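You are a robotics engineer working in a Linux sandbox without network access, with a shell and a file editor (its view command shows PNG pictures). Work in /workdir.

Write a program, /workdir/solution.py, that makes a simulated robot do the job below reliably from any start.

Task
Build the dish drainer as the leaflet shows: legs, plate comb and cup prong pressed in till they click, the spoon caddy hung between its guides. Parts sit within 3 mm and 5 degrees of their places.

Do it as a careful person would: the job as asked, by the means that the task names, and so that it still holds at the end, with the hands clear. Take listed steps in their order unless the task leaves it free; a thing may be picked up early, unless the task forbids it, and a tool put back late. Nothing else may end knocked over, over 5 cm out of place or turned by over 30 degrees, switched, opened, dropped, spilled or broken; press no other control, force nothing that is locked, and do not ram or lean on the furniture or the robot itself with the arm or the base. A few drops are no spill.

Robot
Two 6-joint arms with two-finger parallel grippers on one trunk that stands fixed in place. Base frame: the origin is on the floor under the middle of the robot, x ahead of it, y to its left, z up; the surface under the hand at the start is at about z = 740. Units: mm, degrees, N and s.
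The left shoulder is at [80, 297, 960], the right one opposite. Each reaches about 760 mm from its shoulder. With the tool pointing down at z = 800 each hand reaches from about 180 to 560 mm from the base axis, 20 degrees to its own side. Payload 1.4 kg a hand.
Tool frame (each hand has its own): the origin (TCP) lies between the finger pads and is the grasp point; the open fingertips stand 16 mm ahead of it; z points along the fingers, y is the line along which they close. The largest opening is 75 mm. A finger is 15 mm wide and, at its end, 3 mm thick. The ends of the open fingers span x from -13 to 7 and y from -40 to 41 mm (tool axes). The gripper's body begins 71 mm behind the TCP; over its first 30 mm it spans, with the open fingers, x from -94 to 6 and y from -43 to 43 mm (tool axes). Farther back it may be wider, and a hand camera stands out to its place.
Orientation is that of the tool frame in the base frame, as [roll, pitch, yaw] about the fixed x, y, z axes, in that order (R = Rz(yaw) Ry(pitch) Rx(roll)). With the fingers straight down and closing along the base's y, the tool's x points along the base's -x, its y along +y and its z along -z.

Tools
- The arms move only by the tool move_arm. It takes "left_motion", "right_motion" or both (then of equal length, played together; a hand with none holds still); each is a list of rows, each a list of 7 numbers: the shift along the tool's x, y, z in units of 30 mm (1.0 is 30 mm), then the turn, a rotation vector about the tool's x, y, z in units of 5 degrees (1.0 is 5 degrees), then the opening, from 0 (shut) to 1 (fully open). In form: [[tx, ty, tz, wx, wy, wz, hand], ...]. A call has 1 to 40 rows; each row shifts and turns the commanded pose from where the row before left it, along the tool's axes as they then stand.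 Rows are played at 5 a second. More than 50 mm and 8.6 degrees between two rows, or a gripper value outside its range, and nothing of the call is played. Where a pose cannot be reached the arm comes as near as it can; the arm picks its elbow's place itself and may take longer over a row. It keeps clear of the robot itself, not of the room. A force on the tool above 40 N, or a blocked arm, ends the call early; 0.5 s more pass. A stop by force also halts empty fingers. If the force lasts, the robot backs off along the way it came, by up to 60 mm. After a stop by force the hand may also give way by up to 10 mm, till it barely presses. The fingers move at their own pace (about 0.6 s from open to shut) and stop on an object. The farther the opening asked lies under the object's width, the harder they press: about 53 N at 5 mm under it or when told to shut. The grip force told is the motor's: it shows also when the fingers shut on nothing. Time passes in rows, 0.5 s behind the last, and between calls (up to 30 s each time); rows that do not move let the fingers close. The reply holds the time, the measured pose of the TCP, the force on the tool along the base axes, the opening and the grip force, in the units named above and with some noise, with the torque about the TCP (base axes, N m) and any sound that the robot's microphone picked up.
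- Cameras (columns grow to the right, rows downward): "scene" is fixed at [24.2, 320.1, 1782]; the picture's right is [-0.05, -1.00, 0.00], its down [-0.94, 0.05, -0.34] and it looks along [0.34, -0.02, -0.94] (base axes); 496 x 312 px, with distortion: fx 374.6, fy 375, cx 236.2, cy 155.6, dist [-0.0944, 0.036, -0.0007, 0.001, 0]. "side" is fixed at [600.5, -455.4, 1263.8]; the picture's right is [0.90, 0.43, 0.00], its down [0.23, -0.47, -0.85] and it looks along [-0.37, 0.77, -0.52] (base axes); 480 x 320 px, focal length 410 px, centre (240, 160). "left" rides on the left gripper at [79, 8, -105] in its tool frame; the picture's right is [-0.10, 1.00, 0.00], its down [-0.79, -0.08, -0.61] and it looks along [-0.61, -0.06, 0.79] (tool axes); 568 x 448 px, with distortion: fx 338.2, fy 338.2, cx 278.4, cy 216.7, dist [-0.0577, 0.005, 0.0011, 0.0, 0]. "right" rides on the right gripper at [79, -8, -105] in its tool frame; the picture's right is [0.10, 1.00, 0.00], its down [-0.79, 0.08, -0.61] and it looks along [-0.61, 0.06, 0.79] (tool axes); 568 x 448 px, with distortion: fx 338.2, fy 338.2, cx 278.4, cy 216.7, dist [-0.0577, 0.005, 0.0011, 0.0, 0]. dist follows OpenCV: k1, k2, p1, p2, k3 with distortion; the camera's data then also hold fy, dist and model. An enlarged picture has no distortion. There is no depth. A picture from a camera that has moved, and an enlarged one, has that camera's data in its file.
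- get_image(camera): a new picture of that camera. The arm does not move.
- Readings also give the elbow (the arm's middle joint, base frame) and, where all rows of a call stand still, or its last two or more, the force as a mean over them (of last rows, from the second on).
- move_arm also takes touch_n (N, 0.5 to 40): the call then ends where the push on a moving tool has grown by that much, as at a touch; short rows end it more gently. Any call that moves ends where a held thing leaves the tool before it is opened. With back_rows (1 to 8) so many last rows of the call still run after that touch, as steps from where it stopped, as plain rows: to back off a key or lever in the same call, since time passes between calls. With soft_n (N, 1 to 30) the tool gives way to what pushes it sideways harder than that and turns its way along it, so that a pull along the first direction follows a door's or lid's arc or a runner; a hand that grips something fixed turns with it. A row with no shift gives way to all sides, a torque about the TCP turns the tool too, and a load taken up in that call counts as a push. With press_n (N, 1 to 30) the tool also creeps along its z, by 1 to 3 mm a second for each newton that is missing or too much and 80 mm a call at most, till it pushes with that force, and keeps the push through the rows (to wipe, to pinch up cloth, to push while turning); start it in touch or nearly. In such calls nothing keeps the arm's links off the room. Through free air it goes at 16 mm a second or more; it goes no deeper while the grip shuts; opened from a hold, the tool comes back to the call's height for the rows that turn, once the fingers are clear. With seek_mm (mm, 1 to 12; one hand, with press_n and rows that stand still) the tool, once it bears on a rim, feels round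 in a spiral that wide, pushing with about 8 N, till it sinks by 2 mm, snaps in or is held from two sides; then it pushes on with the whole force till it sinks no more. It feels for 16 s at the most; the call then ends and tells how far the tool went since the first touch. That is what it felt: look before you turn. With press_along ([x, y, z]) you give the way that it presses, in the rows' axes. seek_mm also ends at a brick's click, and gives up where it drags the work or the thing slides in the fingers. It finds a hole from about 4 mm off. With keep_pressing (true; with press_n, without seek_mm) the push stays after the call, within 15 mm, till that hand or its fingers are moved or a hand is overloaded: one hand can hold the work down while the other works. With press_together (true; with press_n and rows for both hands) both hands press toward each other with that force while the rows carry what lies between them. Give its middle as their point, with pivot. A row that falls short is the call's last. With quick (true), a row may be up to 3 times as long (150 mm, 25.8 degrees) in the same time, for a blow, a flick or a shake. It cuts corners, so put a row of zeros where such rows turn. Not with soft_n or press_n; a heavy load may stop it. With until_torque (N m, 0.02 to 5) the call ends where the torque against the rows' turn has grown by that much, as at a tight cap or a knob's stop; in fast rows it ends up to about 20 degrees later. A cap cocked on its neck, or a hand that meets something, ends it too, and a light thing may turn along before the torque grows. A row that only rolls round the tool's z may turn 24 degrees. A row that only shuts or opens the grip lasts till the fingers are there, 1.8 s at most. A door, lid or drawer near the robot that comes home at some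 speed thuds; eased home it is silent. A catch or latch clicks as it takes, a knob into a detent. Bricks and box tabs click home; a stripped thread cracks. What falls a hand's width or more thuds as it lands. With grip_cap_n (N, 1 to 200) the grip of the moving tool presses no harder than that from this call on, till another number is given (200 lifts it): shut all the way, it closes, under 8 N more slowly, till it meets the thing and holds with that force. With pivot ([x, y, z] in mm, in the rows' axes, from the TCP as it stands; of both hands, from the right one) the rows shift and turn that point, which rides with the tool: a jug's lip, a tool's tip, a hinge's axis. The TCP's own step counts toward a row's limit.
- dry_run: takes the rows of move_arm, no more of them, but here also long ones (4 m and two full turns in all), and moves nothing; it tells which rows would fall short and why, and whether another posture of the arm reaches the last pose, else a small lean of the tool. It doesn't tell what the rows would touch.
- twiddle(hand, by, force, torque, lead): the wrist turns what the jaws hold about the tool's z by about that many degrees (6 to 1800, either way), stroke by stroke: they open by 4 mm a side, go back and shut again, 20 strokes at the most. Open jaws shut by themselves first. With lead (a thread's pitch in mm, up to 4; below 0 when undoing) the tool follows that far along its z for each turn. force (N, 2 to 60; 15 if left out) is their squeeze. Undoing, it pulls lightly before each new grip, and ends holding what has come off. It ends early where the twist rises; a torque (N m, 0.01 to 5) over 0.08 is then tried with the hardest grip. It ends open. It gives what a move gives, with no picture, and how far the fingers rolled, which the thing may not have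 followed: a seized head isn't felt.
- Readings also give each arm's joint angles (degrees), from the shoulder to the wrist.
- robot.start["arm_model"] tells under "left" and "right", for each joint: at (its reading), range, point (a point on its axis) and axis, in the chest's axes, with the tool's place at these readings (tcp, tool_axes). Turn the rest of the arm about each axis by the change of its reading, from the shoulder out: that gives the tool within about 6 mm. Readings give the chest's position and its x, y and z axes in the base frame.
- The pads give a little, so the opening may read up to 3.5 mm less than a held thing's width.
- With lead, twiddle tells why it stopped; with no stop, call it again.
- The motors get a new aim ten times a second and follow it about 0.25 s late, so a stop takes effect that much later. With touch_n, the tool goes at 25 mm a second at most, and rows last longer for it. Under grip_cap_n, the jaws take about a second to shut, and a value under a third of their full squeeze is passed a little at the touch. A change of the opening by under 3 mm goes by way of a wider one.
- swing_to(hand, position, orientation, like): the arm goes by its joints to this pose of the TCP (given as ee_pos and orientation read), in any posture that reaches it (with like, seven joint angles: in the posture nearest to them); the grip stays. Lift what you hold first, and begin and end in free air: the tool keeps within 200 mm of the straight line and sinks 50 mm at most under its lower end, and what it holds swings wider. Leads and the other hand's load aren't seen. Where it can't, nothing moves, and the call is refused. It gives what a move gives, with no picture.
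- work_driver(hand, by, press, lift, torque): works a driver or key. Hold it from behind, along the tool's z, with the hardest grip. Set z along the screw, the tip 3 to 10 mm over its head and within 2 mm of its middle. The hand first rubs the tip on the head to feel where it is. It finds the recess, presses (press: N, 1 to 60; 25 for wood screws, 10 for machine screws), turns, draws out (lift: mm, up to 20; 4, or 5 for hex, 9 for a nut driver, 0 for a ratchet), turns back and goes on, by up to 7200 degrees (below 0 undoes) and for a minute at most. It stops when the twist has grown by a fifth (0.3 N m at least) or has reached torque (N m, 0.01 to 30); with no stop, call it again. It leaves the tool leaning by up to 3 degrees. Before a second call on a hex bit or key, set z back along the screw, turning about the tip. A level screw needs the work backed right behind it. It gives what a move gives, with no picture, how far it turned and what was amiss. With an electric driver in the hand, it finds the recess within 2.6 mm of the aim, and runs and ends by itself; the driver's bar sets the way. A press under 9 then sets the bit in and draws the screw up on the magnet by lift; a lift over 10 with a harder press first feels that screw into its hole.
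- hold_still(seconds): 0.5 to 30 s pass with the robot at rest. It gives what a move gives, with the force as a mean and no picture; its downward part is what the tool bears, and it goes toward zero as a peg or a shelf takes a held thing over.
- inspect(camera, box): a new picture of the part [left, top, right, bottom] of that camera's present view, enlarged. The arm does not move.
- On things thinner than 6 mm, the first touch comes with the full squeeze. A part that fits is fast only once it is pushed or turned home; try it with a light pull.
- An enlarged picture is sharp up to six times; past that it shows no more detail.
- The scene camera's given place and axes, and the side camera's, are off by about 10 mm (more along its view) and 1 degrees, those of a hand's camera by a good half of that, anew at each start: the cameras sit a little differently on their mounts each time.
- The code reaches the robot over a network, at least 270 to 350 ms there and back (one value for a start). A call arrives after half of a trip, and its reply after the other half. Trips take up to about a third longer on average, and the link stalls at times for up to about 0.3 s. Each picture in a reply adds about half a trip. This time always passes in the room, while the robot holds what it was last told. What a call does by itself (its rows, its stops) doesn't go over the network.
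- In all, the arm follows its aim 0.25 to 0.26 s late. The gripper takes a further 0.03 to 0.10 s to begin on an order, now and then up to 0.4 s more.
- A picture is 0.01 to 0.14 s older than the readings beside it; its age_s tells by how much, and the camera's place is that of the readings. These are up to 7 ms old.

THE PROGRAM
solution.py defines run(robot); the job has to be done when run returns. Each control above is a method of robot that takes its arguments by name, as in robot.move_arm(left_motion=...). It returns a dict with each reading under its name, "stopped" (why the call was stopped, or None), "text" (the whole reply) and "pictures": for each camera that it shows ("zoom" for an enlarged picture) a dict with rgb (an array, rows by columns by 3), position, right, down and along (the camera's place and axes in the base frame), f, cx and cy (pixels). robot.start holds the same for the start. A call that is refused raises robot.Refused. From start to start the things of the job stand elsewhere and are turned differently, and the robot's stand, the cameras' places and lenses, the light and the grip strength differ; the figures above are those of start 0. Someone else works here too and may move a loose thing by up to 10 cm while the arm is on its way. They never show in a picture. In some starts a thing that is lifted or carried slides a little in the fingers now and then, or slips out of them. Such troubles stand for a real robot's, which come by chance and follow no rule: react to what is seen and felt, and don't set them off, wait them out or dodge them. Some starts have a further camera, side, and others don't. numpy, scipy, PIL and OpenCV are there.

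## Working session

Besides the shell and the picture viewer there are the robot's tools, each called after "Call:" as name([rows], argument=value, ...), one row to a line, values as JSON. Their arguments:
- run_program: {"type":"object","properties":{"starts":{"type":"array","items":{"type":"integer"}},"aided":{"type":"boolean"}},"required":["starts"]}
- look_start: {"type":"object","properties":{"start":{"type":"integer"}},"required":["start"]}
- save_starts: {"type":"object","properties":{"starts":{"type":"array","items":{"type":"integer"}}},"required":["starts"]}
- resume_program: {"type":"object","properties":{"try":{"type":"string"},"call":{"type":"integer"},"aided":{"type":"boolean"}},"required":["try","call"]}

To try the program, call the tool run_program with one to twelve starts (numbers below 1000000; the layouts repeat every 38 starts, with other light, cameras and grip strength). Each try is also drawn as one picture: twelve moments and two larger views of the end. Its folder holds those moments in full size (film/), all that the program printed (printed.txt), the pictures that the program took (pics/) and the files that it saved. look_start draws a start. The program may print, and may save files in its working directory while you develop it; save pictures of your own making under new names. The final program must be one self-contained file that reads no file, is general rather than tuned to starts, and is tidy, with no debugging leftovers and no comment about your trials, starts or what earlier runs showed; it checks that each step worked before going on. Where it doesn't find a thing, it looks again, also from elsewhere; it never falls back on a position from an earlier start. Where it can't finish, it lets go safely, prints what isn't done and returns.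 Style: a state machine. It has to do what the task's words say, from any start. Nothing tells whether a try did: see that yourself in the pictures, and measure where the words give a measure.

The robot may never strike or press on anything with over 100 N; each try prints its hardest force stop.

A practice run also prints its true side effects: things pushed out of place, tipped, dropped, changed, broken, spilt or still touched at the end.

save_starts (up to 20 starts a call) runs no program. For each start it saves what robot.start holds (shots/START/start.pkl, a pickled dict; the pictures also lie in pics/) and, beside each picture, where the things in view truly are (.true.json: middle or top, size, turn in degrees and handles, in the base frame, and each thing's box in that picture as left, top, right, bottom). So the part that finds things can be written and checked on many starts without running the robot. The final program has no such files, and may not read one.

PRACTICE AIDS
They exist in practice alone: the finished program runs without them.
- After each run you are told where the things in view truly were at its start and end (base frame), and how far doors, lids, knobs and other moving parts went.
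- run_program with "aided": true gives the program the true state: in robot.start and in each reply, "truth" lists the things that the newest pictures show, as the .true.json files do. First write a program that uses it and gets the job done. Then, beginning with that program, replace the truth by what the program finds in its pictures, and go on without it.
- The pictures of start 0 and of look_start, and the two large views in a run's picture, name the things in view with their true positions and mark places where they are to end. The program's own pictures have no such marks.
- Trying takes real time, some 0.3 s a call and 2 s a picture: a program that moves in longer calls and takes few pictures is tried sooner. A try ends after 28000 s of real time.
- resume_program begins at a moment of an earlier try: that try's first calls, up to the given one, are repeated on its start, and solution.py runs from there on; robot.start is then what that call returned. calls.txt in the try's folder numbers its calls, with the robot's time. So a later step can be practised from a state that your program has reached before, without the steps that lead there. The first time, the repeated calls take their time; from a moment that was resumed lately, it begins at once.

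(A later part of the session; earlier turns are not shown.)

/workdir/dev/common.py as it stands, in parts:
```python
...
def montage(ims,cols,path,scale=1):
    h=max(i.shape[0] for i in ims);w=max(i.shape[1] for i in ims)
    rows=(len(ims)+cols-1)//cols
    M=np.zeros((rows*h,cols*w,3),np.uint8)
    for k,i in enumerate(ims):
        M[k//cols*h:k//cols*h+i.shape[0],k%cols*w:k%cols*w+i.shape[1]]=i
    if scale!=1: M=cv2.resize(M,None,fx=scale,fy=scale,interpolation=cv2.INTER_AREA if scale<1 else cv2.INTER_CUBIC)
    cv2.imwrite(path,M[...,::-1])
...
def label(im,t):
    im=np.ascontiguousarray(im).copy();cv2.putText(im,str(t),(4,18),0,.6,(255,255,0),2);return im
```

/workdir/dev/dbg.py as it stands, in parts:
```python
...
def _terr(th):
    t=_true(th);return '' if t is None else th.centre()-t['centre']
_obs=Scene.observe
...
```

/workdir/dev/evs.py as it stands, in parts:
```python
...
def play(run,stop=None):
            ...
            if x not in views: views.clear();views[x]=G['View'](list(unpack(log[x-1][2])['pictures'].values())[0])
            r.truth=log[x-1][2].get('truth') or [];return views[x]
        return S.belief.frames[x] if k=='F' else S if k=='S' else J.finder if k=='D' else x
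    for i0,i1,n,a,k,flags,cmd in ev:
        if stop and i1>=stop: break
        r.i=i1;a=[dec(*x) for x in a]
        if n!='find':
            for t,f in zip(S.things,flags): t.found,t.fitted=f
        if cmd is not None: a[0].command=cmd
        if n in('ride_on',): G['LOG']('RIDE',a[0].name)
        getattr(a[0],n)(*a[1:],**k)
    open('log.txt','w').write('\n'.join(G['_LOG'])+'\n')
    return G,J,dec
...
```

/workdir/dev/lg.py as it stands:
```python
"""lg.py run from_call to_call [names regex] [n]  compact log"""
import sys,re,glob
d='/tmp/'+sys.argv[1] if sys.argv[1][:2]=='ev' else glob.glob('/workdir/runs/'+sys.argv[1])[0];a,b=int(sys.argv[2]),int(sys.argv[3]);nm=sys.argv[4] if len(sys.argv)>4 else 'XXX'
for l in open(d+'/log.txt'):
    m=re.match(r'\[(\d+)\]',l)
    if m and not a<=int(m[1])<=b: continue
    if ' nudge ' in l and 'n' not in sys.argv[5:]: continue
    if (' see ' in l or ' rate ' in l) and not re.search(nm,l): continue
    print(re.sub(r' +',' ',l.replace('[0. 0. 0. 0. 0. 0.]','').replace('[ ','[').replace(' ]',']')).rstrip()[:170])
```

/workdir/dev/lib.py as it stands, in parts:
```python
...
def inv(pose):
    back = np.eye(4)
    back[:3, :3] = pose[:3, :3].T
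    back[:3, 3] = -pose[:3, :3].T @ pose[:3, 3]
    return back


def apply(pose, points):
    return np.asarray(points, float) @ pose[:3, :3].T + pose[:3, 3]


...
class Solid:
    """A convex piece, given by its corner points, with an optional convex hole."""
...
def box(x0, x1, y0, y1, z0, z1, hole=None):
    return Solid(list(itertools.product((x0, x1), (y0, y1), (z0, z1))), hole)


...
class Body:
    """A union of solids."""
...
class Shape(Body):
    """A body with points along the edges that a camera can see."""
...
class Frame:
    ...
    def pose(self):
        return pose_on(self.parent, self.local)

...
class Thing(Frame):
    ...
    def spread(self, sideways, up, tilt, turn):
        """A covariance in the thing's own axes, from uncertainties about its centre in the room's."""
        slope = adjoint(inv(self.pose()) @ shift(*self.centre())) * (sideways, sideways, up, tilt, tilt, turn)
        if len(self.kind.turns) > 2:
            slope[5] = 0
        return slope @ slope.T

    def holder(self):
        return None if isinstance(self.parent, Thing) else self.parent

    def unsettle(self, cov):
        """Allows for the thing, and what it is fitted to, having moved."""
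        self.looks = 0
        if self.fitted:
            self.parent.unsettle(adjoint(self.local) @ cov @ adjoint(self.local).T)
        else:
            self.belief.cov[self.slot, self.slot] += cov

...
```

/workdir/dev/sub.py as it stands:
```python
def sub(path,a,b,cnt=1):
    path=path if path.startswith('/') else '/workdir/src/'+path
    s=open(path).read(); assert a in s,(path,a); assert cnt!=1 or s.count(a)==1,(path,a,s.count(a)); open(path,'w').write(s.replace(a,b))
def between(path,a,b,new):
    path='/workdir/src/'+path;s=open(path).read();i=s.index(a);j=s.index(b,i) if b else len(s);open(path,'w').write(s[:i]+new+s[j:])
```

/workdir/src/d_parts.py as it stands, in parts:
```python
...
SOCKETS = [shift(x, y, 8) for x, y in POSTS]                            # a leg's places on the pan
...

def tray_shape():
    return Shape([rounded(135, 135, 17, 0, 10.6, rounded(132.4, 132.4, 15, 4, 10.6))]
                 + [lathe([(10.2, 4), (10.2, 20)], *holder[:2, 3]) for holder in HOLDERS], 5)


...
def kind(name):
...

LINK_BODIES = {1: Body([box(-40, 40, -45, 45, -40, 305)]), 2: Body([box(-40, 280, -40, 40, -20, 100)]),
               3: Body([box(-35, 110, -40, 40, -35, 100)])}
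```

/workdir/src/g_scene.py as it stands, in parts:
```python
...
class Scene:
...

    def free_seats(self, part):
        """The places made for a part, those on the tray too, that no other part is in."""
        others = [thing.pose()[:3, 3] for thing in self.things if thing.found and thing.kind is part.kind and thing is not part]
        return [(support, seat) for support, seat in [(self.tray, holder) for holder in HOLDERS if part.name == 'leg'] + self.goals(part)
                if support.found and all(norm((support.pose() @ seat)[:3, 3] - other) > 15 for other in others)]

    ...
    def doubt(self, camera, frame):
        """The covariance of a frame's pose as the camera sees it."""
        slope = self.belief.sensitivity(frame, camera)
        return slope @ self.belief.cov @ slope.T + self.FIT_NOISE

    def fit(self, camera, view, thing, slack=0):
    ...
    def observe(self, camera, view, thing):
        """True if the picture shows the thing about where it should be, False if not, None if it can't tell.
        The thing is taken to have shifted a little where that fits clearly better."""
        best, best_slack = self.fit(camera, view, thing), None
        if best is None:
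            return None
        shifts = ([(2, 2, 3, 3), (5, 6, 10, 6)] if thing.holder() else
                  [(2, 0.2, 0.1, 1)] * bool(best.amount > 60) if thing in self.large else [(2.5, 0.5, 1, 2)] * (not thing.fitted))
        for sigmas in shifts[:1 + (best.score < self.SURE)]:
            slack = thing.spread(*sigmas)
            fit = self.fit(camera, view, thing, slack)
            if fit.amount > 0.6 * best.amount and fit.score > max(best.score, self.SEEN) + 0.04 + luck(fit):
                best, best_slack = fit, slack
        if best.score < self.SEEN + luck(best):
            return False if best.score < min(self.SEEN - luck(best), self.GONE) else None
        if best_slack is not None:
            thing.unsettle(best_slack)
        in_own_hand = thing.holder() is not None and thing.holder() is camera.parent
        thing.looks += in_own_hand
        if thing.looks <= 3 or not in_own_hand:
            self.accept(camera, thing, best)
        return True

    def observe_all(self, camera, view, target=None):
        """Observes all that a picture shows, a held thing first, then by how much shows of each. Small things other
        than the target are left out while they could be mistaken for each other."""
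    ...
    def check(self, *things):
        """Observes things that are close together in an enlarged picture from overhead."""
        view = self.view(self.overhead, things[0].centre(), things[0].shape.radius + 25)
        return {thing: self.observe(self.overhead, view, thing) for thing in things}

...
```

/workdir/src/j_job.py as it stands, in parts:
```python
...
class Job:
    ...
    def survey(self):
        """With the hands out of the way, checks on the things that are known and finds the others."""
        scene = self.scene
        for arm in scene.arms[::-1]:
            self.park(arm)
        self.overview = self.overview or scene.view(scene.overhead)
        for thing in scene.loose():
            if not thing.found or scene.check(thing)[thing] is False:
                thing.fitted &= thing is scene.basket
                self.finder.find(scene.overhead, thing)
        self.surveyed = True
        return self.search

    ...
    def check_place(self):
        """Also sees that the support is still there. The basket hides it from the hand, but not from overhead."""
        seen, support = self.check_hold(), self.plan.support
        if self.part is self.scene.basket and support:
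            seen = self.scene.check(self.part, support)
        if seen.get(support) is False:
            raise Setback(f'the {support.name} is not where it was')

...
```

View /tmp/m.jpg

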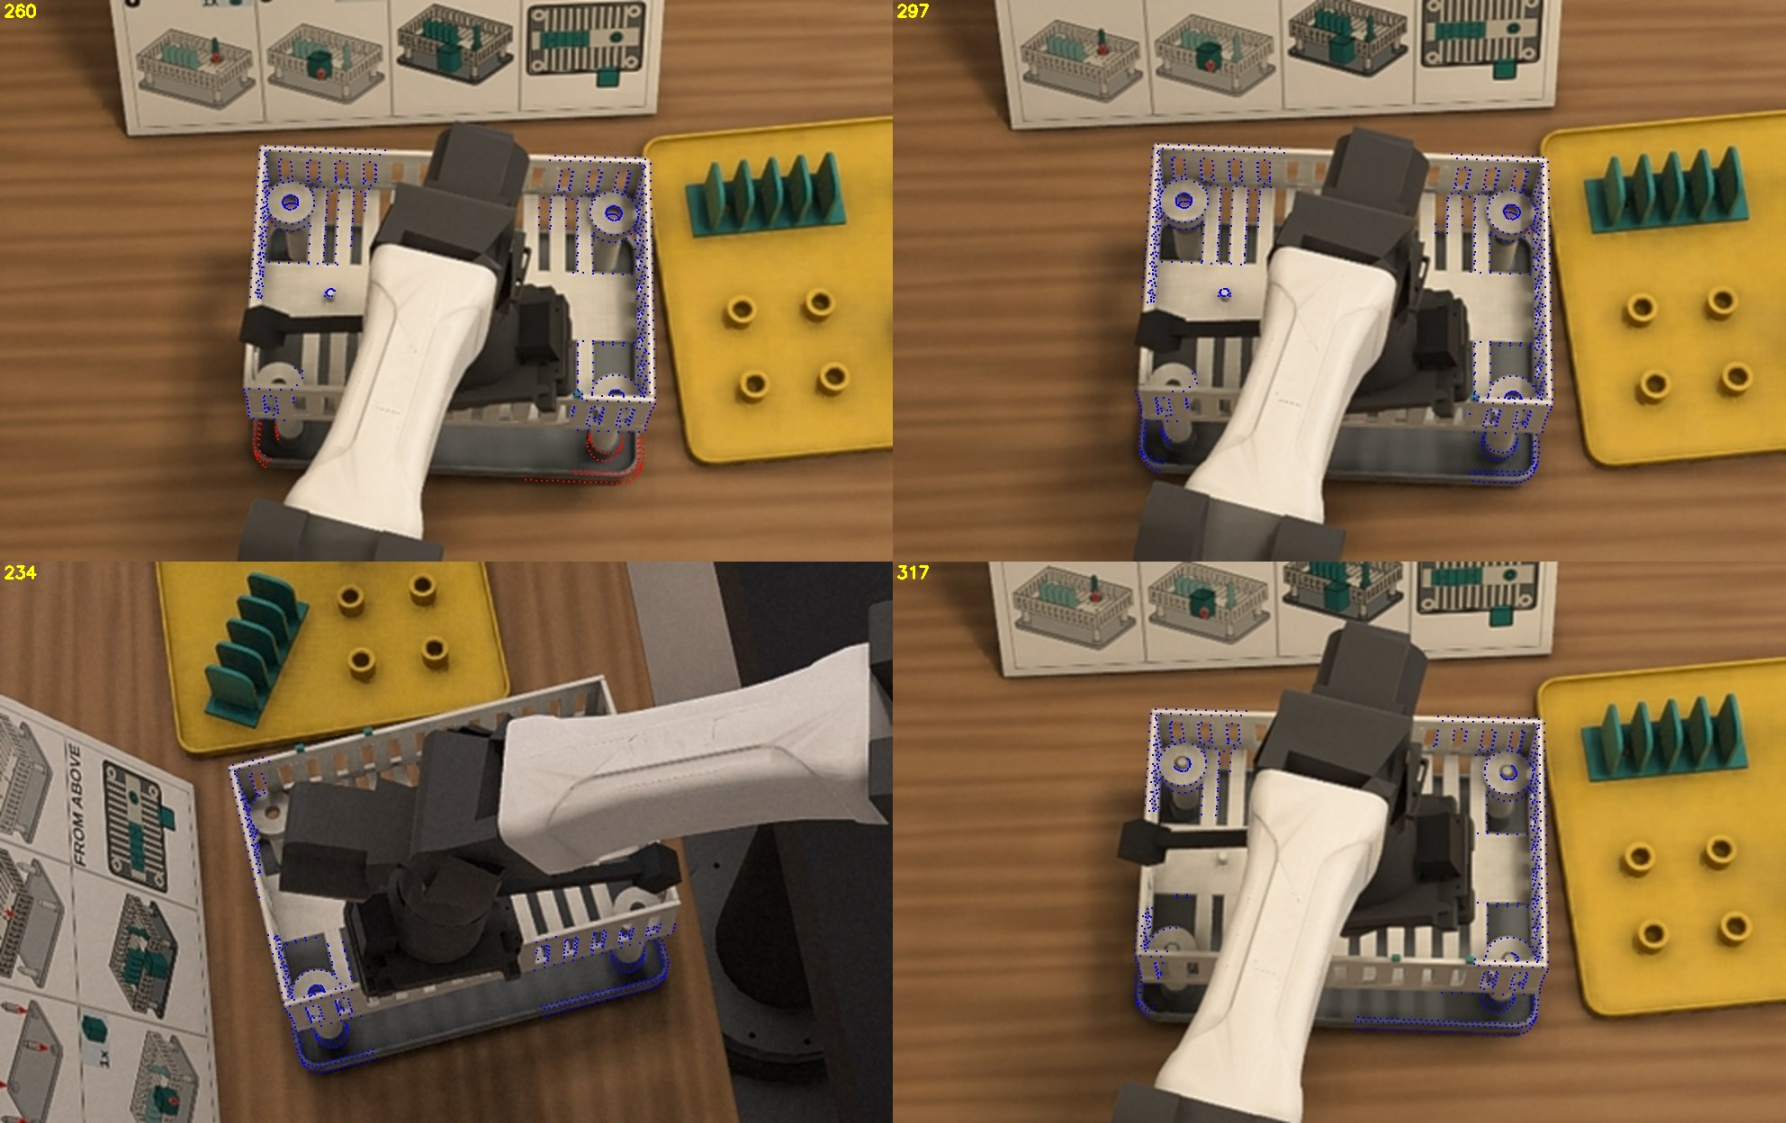

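```bash
cd /workdir/dev; cat > /tmp/e.py <<'E'
from sub import *
sub('d_parts.py','''def tray_shape''','''def stand_shape():
    """The pan with its four legs."""
    legs = [Solid(apply(socket, solid.corners)) for socket in SOCKETS for solid in kind('leg').shape.solids[:2]]
    return Shape(kind('pan').shape.solids + legs, 4)


def tray_shape''')
between('d_parts.py','LINK_BODIES =',None,'''LINK_BODIES = {1: Body([box(-35, 35, -42, 42, -35, 300)]),
               2: Body([box(-35, 90, -36, 36, -35, 95), box(90, 278, -34, 34, 27, 93)]),
               3: Body([box(-33, 105, -35, 35, -35, 80)])}
''')
sub('g_scene.py','''    def free_seats(self''','''    def join_stand(self):
        """Once all legs are in, the pan and they are seen as one thing."""
        if all(leg.fitted and leg in self.things for leg in self.legs):
            self.things, self.pan.shape = self.large + [self.comb, self.caddy, self.prong], stand_shape()

    def free_seats(self''')
sub('j_job.py','''        scene = self.scene
        for part in (scene.basket, scene.caddy):''','''        scene = self.scene
        scene.join_stand()
        for part in (scene.basket, scene.caddy):''')
sub('j_job.py','''            seen = self.scene.check(self.part, support)
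''','''            support.unsettle(support.spread(1.5, 0, 0, 0.4))
            seen = self.scene.check(self.part, support)
''')
sub('g_scene.py','''        return slope @ self.belief.cov @ slope.T + self.FIT_NOISE
''','''        cov = slope @ self.belief.cov @ slope.T + self.FIT_NOISE
        if camera is self.overhead:     # from that far, depth and tilt hardly show
            sight = apply(inv(frame.pose()), camera.pose()[:3, 3]) / 150
            cov += block_diag(np.outer(sight, sight), 0.1 * (np.eye(3) - np.outer(sight, sight) / (sight @ sight)))
        return cov
''')
between('g_scene.py','''        shifts = (''','''        for sigmas in shifts''','''        in_own_hand = thing.holder() is not None and thing.holder() is camera.parent
        if thing.holder():
            shifts = [(2, 2, 3, 3), (5, 6, 10, 6)] if in_own_hand else []
        elif thing in self.large:
            shifts = [(2, 0.2, 0.1, 1)] if best.amount > 60 else []
        else:
            shifts = [] if thing.fitted else [(2.5, 0.5, 1, 2)]
''')
sub('g_scene.py','''        in_own_hand = thing.holder() is not None and thing.holder() is camera.parent
        thing.looks +=''','''        thing.looks +=''')
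E
PYTHONPATH=. python /tmp/e.py; sed -i "s/return '' if t is None else th.centre()-t\['centre'\]/return '' if t is None else apply(th.pose(),th.kind.shape.centre)-t['centre']/" dbg.py; sed -i "s/        if cmd is not None: a\[0\].command=cmd/        S.join_stand()\n&/" evs.py; python build.py lib; export OPENBLAS_NUM_THREADS=1; (python replay.py 017_start41 & python replay.py 017_start39; wait); DRAW=1 python evs.py 017_start41 017_start39; python lg.py ev_017_start41 254 320 'basket|pan';  python lg.py ev_017_start39 218 255 'scene'; python - <<'E'
from common import *
ims=[label(cv2.imread(f'/tmp/ev_{r}/ov_{n:03d}.jpg')[100:600,200:800,::-1],n) for r,n in [('017_start41',260),('017_start39',234)]]
montage(ims,2,'/tmp/m.jpg',1.1)
E
```

```text
The dish drainer is built.
The dish drainer is built.
[254] see left basket* ok 0.65/607 0.65/607 [-0.9 0.3 0.1 -0.1 -0. 0.1] T [-13.2 0. -0.2]
[254] see left pan ok 0.50/267 0.44/273 [-0.3 0.6 0. 0.2 0. 0.2] T [-11.9 -3.8 -0.5]
[256] see left basket* ok 0.65/610 0.66/613 [0. 0. -0.1 -0.1 -0. -0.] T [-11. -1.9 1.]
[257] see scene basket* ok 0.62/604 [-0.6 0.1 0.2 0. 0.2 -0.] T [-11. -1.3 1.1]
[257] see scene pan ok 0.44/128 0.46/132 [0.6 -0. -0.1 -0. 0. -0.] T [-13.4 -3. -0.5]
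[259] see left basket* ok 0.66/611 0.67/614 [0. -0. -0. -0. -0. -0.] T [-12.3 -1.7 0.5]
[260] see scene basket* ok 0.62/599 [-0.6 0. 0. -0. 0.1 0.1] T [-12.2 -1.1 0.5]
[260] see scene pan ?? 0.41/72 0.44/76 T [-13.4 -3. -0.5]
[262] see left basket* ok 0.66/611 0.68/615 T [-12.8 -0.9 0.9]
[263] see scene basket* ok 0.61/596 [0.3 -0.2 -0.1 -0. 0.1 -0.] T [-13. -1.2 0.9]
[263] see scene pan ok 0.50/51 [0. -0.1 -0.2 -0. 0. -0.] T [-13.2 -2.7 -0.5]
[271] see left basket* ok 0.66/612 0.68/615 T [-12.5 -0.9 0.5]
[272] see scene basket* ok 0.60/598 [-0.1 0. 0.1 0. 0.1 -0.] T [-12.4 -0.7 0.6]
[272] see scene pan ok 0.44/60 0.51/68 [0.1 -0.1 -0.1 -0. 0. -0.] T [-13.2 -2.4 -0.5]
[287] see left basket* ok 0.66/611 0.68/615 T [-13.3 -0.9 0.8]
[290] see left basket* ok 0.66/611 0.68/615 T [-13.3 -2.9 0.6]
[291] see scene basket* ok 0.63/604 [-1.8 0.4 0.2 0. 0.2 0.2] T [-13. -1.2 0.8]
[291] see scene pan ok 0.48/54 [0.6 -0.8 -0.1 -0. 0. 0.4] T [-10.7 -1.9 -0.5]
[296] see left basket* ok 0.66/610 0.68/615 T [-12.3 0.1 0.8]
[297] see scene basket* ok 0.62/610 [0.8 0. 0.1 0. 0. -0.1] T [-12.4 -0.7 0.9]
[297] see scene pan ok 0.53/69 0.59/69 [0.3 0. -0.1 -0. -0. 0.1] T [-10.5 -1.6 -0.5]
[312] see left basket* ok 0.66/612 0.67/614 T [-13.3 -1.6 0.9]
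[314] RIDE basket
[316] see left basket ok 0.67/862 0.66/861 [1.6 -0.5 -0.8 -0.2 -0.3 -0.3] T [-13.8 -0.7 -0.8]
[317] see scene basket ok 0.60/490 0.61/490 [-0.1 0.5 0.3 0.1 0.1 0.] T [-13.2 -0.6 -0.4]
[317] see scene pan ok 0.45/83 0.49/86 [-1.8 -0.6 -0. -0. -0. -0.3] T [-12.2 -0.7 -0.5]
[221] see scene basket* ok 0.58/401 [-1.1 -0.1 -0.1 0.1 0.1 0.3] T [-7.2 -11.5 0.9]
[221] see scene pan ok 0.52/133 0.54/131 [-0.3 -1.7 -1.3 -0. -0. -0.] T [-6.7 -12.2 0.1]
[224] see scene basket* ok 0.60/398 [-0.2 0.5 -0.2 0.1 0. 0.1] T [-5.8 -12.2 0.9]
[224] see scene pan ok 0.45/92 0.44/91 [0. -0.3 -0.2 -0. -0. 0.] T [-6.5 -12.4 0.1]
[227] see scene basket* ok 0.61/406 [-0.5 -0.2 -0.1 0. 0. -0.] T [-5.6 -11.2 0.7]
[227] see scene pan ok 0.51/85 0.50/82 [-0. -0.1 -0.1 -0. 0. -0.] T [-6.4 -12.5 0.1]
[234] see scene basket* ok 0.60/414 [-0. -0. 0. 0. -0. 0.] T [-5.8 -11.7 0.7]
[234] see scene pan ok 0.47/94 0.45/94 [-0. -0.1 -0.1 -0. 0. 0.] T [-6.3 -12.5 0.1]
[249] RIDE basket
[252] see scene basket ok 0.58/417 0.58/419 [-0.6 0.3 0.1 0. 0. 0.1] T [-5.8 -12.7 -0.1]
[252] see scene pan ok 0.50/135 0.49/134 [0.3 -0.1 -0.1 -0. -0. -0.] T [-6.5 -13.3 0.1]
```

View /tmp/m.jpg

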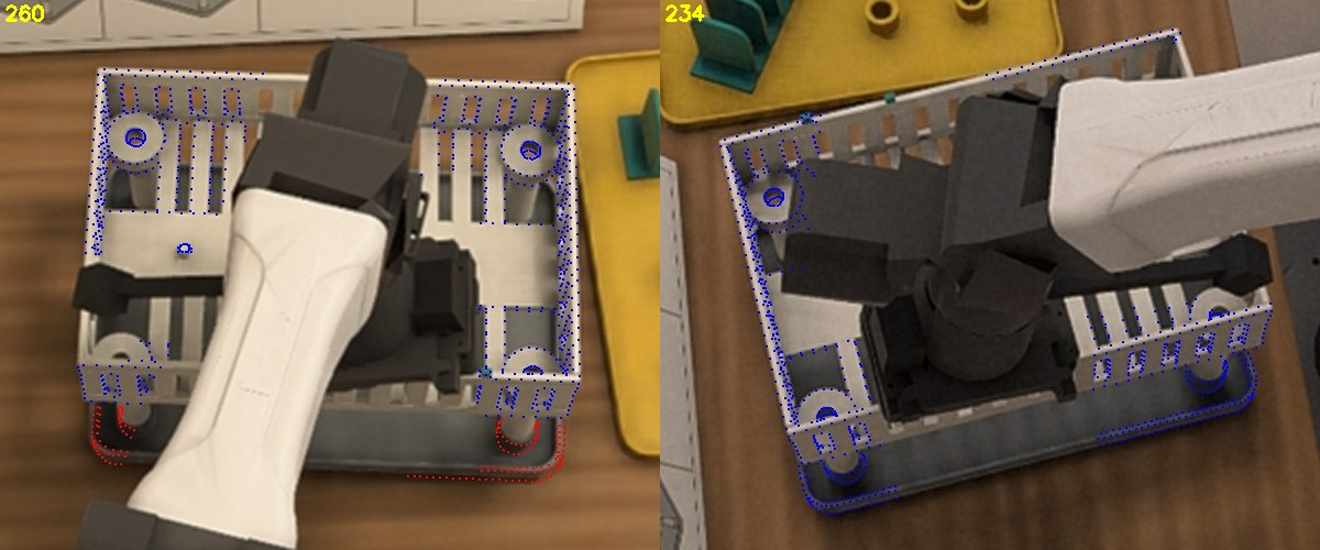

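```bash
cd /workdir; wc -l src/*.py; ls dev
```

```text
  145 src/a_geometry.py
  112 src/b_shapes.py
  190 src/c_vision.py
  172 src/d_parts.py
  128 src/e_belief.py
  170 src/f_arm.py
  156 src/g_scene.py
  119 src/h_find.py
  186 src/i_plan.py
  364 src/j_job.py
 1742 total
__pycache__
ba0.py
ba1.py
ba_006_start11.pkl
ba_006_start16.pkl
ba_007_start0.pkl
ba_007_start33.pkl
ba_007_start36.pkl
baf.py
build.py
common.py
dbg.py
err.py
err2.py
evs.py
fake.py
jm.py
kin.py
lg.py
lib.py
mo.py
models.py
par.json
replay.py
sg.sh
show1.py
shw.py
st.py
sub.py
t1.py
t_ekf.py
t_find.py
t_plan.py
t_show.py
tools.py
vis.py
x1.py
x2.py
x3.py
xp.py
```

```bash
cd /workdir; cat src/j_job.py
```

```text
# -------------------------------------------------------------------------------------------------------- the job

class Job:
    """The state machine. Each state is a method that returns the next state; a Setback leads to `recover`.

    survey -> search -> calibrate -> choose -> ... -> survey -> search -> choose -> finish
    For each part: choose -> approach -> grip -> carry -> seat [-> press [-> pull]] -> release -> choose
    To hand it on: choose -> approach -> grip -> carry -> set_down -> release -> choose
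    """

    MOST_ATTEMPTS = 12      # with one part
    MOST_LOWERINGS = 10     # in one attempt
    PRESS_FORCES = (4, 8, 12, 15, 18, 21, 23)

    def __init__(self, robot):
        self.robot, self.scene = robot, Scene(robot)
        self.finder, self.planner = Finder(self.scene), Planner(self.scene)
        self.overview = self.part = self.plan = self.arm = None
        self.calibrated = self.surveyed = False
        self.attempts = Counter()

    def run(self):
        state = self.survey
        while state is not None and self.attempts[self.part] < self.MOST_ATTEMPTS + 8:
            try:
                state = state()
            except (Setback, self.robot.Refused) as trouble:
                print(f'{state.__name__}: {trouble}')
                self.attempts[self.part] += 1
                state = self.recover if self.attempts[self.part] < self.MOST_ATTEMPTS + 4 else self.finish
        left = [part.name for part in self.scene.parts if not part.fitted]
        print('Not fitted: ' + ', '.join(left) if left else 'The dish drainer is built.')

    # ---- states

    def survey(self):
        """With the hands out of the way, checks on the things that are known and finds the others."""
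        scene = self.scene
        for arm in scene.arms[::-1]:
            self.park(arm)
        self.overview = self.overview or scene.view(scene.overhead)
        for thing in scene.loose():
            if not thing.found or scene.check(thing)[thing] is False:
                thing.fitted &= thing is scene.basket
                self.finder.find(scene.overhead, thing)
        self.surveyed = True
        return self.search

    def search(self):
        """Looks with the hands' cameras for what wasn't found from overhead."""
        scene = self.scene
        for arm in scene.arms[::-1]:
            for x, y, heading in SEARCH_VIEWS[arm.hand]:
                if scene.missing() and not arm.held and self.face(arm, (x, y, TABLE), heading, 420):
                    scene.observe_all(arm.camera, scene.view(arm.camera))
                    for thing in scene.missing():
                        self.finder.find(arm.camera, thing)
        if scene.missing():
            scene.basket.fitted &= scene.basket.found
            raise Setback('not found: ' + ', '.join(thing.name for thing in scene.missing()))
        return self.choose if self.calibrated else self.calibrate

    def calibrate(self):
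        """Each hand looks at its own fingers and at the things from several sides, which tells its arm's errors."""
        scene = self.scene
        left, right = scene.arms
        for arm, tour in ((right, (scene.tray, scene.tray, scene.tray, scene.pan)),
                          (left, (scene.basket, scene.pan, scene.pan, scene.tray))):
            for thing, heading, opening in zip(tour, (0, 50, -50, 0), (20, 75, 45, 45)):
                arm.opening = opening
                if self.face(arm, thing.centre(), heading, 340):
                    view = scene.view(arm.camera)
                    scene.see_fingers(arm, view)
                    scene.observe_all(arm.camera, view)
        self.planner.map_table(scene.overhead, self.overview)
        self.calibrated = True
        return self.choose

    def choose(self):
        """Takes the leaflet's next step; with none left, it has everything looked over once more."""
        scene = self.scene
        scene.join_stand()
        for part in (scene.basket, scene.caddy):
            part.fitted = any(scene.sits_at(part, *goal) for goal in scene.goals(part))
        held = [arm.held for arm in scene.arms if arm.held]
        todo = held or [part for part in scene.parts if not part.fitted]
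        if not todo:
            return self.finish if self.surveyed else self.survey
        if self.part not in todo or self.part.kind is not todo[0].kind:
            self.part = min([part for part in todo if part.kind is todo[0].kind],
                            key=lambda part: norm(part.centre() - arm_base('left')))
        if self.giving_up() and not held:
            return self.finish
        self.surveyed = False
        self.replan()
        return self.carry if held else self.approach

    def approach(self):
        """Brings the open fingers round the part, looking on the way that it is still there."""
        arm, part, grasp = self.arm, self.part, self.plan.grasp

        def goal(height=0.0):
            return shift(z=height) @ part.pose() @ grasp.pose

        arm.opening = grasp.opening
        planned = part.centre()
        self.go(arm, goal(HOVER))
        for height in (45, 12, None):
            if self.look().get(part) is False or norm(part.centre() - planned) > 15:
                raise Setback(f'the {part.name} is not where it was')
            if height:
                arm.line_to(goal(height))
        if not arm.lower(goal(), [(0, 0, 0)], 1.2) and abs(arm.miss(goal(), (0, 0, 0))[2]) > 4:
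            raise Setback(f'the fingers do not get down to the {part.name}')
        return self.grip

    def grip(self):
        """Shuts the fingers and lifts the part, unless it stands in its seat already and only needs pressing."""
        arm, part = self.arm, self.part
        arm.set_opening(0, 6)
        if not max(self.plan.grasp.width - 5, 0.8) < arm.width < self.plan.grasp.width + 4:
            raise Setback(f'the fingers shut to {arm.width} mm on the {part.name}')
        if part.parent:
            part.parent.jostle()
        part.ride_on(arm, 1.5, 0.4, 2, 2)
        arm.held, arm.sounds = part, ''
        if self.plan.final and self.fitting().clicks and norm(arm.miss(self.tool_at(0), self.feet())).max() < 7:
            return self.press
        arm.rise(HOVER)
        self.check_hold()
        return self.carry

    def carry(self):
        """Takes the part over its place, which is chosen anew for the way it really sits in the hand."""
        self.replan()
        self.go(self.arm, self.tool_at(HOVER, -12 * self.fitting().wall))
        self.check_place()
        into_seat = any(support is self.plan.support and norm(seat[:3, 3] - self.plan.seat[:3, 3]) < 1
                        for support, seat in self.scene.free_seats(self.part))
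        return self.seat if into_seat else self.set_down

    def set_down(self):
        """Puts the part down where one of the hands can take it on."""
        arm = self.arm
        arm.line_to(self.tool_at(16))
        self.check_hold()
        arm.lower(self.tool_at(4), self.feet(), 2.5)
        arm.lower(self.tool_at(-6), self.feet())
        if self.height() > 6:
            raise Setback(f'the {self.part.name} does not come down')
        return self.release

    def seat(self):
        """Lowers the part into its seat by sight. Where it comes to bear beside that, it is lifted and tried again."""
        arm, fitting, misses = self.arm, self.fitting(), []
        top, wall = fitting.gates[0], fitting.wall
        arm.line_to(self.tool_at(top + 32, -12 * wall))
        self.check_place()
        while len(misses) < self.MOST_LOWERINGS:
            aim = likeliest_aim(misses, wall)
            arm.line_to(self.tool_at(top + 16, -8 * wall))
            self.check_place()
            arm.lower(self.tool_at(top + 8, aim - wall), self.feet(), 1.5)
            self.look_closely()
            arm.lower(self.tool_at(top + 1.5, aim + 1.5 * wall), self.feet(), 0.6 + norm(wall))
            for gate in fitting.gates[1:]:
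                if arm.lower(self.tool_at(top - 4), self.feet()):
                    self.look_closely()
                    arm.lower(self.tool_at(gate + 1.5, aim + wall * self.beside()), self.feet(), 0.6)
            arm.lower(self.tool_at(-4), self.feet())
            self.plan.support.jostle()
            self.check_hold()
            if self.clicked() or self.height() < fitting.entered:
                return self.press if fitting.clicks and self.plan.final else self.release
            misses.append(self.beside())
            arm.line_to(self.tool_at(top + 26))
        raise Setback(f'the {self.part.name} does not go in')

    def press(self):
        """Presses harder and harder till the part has clicked and is home."""
        arm, part, plan = self.arm, self.part, self.plan
        part.feel(plan.support, plan.seat, (0.5, 0.5, 30, 30, 30, 30))
        for force in self.PRESS_FORCES:
            with suppress(Setback):     # far out, the arm gives up a high force as soon as it has reached it
                arm.push(self.tool_at(0), part.pose()[:3, 3], force)
            if self.clicked() and force >= 8:
                part.feel(plan.support, plan.seat, (0.3, 0.3, 0.5, 1, 1, 30))
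                return self.release
        return self.pull

    def pull(self):
        """With no click heard, a light pull tells: a part that is fast stays down or takes its support along."""
        arm, part, scene, support = self.arm, self.part, self.scene, self.plan.support
        arm.push(self.tool_at(0), part.centre(), 0)
        self.check_hold()
        for _ in range(8):
            if self.height() < 5:
                arm.nudge((0, 0, 2.5, 0, 0, 0), part.centre())
        fit = scene.fit(arm.camera, scene.view(arm.camera), support, support.spread(2, 3, 2, 1))
        if fit is None or (inv(arm.camera.pose() @ fit.pose @ self.plan.seat) @ part.pose())[2, 3] > 2:
            raise Setback(f'the {part.name} does not click')
        arm.lower(self.tool_at(-4), self.feet())
        return self.release

    def release(self):
        """Eases off, lets go, and looks that the part stays as it should."""
        arm, part, plan = self.arm, self.part, self.plan
        fast = self.fitting().clicks and (plan.final or self.clicked())
        arm.push(arm.pose(), part.centre(), 1)
        self.let_go(arm)
        part.ride_on(plan.support, 1.5, 2, 2, 1.5)
        part.feel(plan.support, plan.seat, np.full(6, 0.3) if fast else (30, 30, 1, 1, 1, 30))
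        part.fitted = fast
        self.attempts[part] += 1
        if plan.support:
            plan.support.jostle()
        arm.rise(HOVER)
        if self.look().get(part) is False:
            raise Setback(f'the {part.name} did not stay where it was put')
        if part is self.scene.basket and self.scene.check(part, self.scene.pan)[self.scene.pan] is False:
            raise Setback('the pan is not where it was')
        return self.choose

    def recover(self):
        """Gets the hands clear, keeping what they hold well; the survey then shows how things stand."""
        for arm in self.scene.arms:
            if arm.held and self.clicked():
                return self.release
            if arm.held and arm.width < max(self.plan.grasp.width - 6, 0.8):
                arm.held.ride_on(None, 0, 0, 0, 0)
                arm.held.found, arm.held = False, None
            if not arm.held and arm.opening < 1:
                self.let_go(arm)
            if arm.pose()[2, 3] < TABLE + 200:
                arm.rise(HOVER)
        return self.choose if self.giving_up() else self.survey

    def finish(self):
        """Takes the hands away; one that still holds something lowers it onto what is below first."""
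        for arm in self.scene.arms:
            if arm.held:
                while arm.lower(shift(z=-40) @ arm.pose(), [(0, 0, 0)]):
                    pass
                self.let_go(arm)
                arm.rise(HOVER)
            self.park(arm)
        return None

    # ---- what the states share

    def giving_up(self):
        return self.attempts[self.part] >= self.MOST_ATTEMPTS or self.attempts[None] >= 3

    def replan(self):
        """Plans the next carry toward the part's place or, on giving up, to where it can be left."""
        part, scene = self.part, self.scene
        goals = [place for place in scene.free_seats(part) if place[0] is not scene.tray]
        if self.giving_up():
            goals = self.planner.stops(part)[:20]
        elif part.name == 'leg':
            goals = [max(goals, key=lambda goal: norm(pose_on(*goal)[:3, 3] - arm_base('right')))]
        plan = goals and self.planner.next_carry(part, goals)
        if not plan:
            raise Setback(f'no way to take the {part.name} to its place')
        self.plan, self.arm = plan._replace(final=plan.final and not self.giving_up()), plan.arm

    def fitting(self):
        return FITTINGS[self.part.name]

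    def tool_at(self, height, offset=(0, 0)):
        """The tool's pose that has the held part this high over its place."""
        return shift(z=height) @ pose_on(self.plan.support, self.plan.seat) @ shift(*offset) @ inv(self.part.local)

    def feet(self):
        return apply(self.part.local, self.fitting().feet)

    def height(self):
        return -self.arm.miss(self.tool_at(0), self.feet())[:, 2].min()

    def beside(self):
        """How far the held part is beside its place, in that place's axes."""
        return -self.arm.miss(self.tool_at(0), self.feet()).mean(0) @ pose_on(self.plan.support, self.plan.seat)[:3, :2]

    def clicked(self):
        return 'snap' in self.arm.sounds or 'click' in self.arm.sounds

    def look(self, *close_up):
        """Looks with the working hand's camera; tells for each thing whether it was seen."""
        return self.scene.observe_all(self.arm.camera, self.scene.view(self.arm.camera, *close_up), self.part)

    def look_closely(self):
        if self.part is self.scene.basket:
            self.check_place()
        else:
            feet = apply(pose_on(self.plan.support, self.plan.seat), self.fitting().feet)
            self.look(feet.mean(0) + (0, 0, 20), self.part.shape.radius)

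    def check_hold(self):
        """Sees how the part sits in the hand, and against what lies under it."""
        seen = self.look()
        if seen.get(self.part) is False:
            raise Setback(f'the {self.part.name} is not in the hand as it should be')
        return seen

    def check_place(self):
        """Also sees that the support is still there. The basket hides it from the hand, but not from overhead."""
        seen, support = self.check_hold(), self.plan.support
        if self.part is self.scene.basket and support:
            support.unsettle(support.spread(1.5, 0, 0, 0.4))
            seen = self.scene.check(self.part, support)
        if seen.get(support) is False:
            raise Setback(f'the {support.name} is not where it was')

    def let_go(self, arm):
        arm.set_opening(min(arm.width + 12, 75))
        arm.held = None

    def go(self, arm, pose):
        for other in self.scene.arms:
            if other is not arm:
                self.park(other)
        arm.travel(self.planner.route(arm, arm.joints_near(pose)))

    def park(self, arm):
        """Turns the arm to its own side; with a load, only as far as there is table under that."""
        side = SIDE[arm.hand]
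        joints = solve_joints(arm.hand, pointing_down(95, 520 * side, 980, 80 * side, 10))
        if arm.held:
            turned = [np.r_[yaw, arm.joints[1:]] for yaw in np.linspace(45 * side, arm.joints[0], 12)]
            safe = [one for one in turned if self.planner.over_table(tool_pose(arm.hand, one)[:3, 3])]
            joints = safe[0] if safe else arm.joints
        if abs(joints - arm.joints).max() > 5:
            arm.travel(self.planner.route(arm, joints))

    def face(self, arm, point, heading, distance):
        """Brings the hand's camera to look at the point from a safe height. False if the arm can't."""
        dx, dy, _ = point - arm_base(arm.hand)
        cloud = self.planner.cloud()
        for lean in range(0, 60, 5):
            tool = pointing_down(0, 0, 0, np.degrees(np.arctan2(dy, dx)) + heading, lean)
            tool = shift(*point - apply(tool @ arm.camera.local, (0, -distance / 4, distance))) @ tool
            if np.isfinite(strain(arm.joints_for(tool))) and clearance(gripper_body(75), tool, cloud) > 35:
                self.go(arm, tool)
                return True
        return False


# Where each hand looks for a missing thing: x, y and the turn of the hand.
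SEARCH_VIEWS = {'right': [(480, -200, 0), (420, 0, 0), (550, -300, 40), (350, -200, -30), (620, -100, -30)],
                'left': [(480, 550, 0), (480, 250, 0), (420, 0, 0), (400, 680, -30), (620, 400, 30), (330, 300, 0)]}


def likeliest_aim(misses, wall):
    """Where, beside its seat as seen, a part is likeliest to go in, given where it didn't. A wall settles one axis."""
    free = 1 - abs(wall)
    aims = np.mgrid[-6:6.1:0.4, -6:6.1:0.4].T.reshape(-1, 2) * free
    odds = np.exp(-norm(aims))
    for miss in misses:
        odds *= 1 - 0.8 * np.exp(-(norm(aims - miss * free) / 1.8) ** 4)
    return aims[odds.argmax()]


def run(robot):
    Job(robot).run()
```

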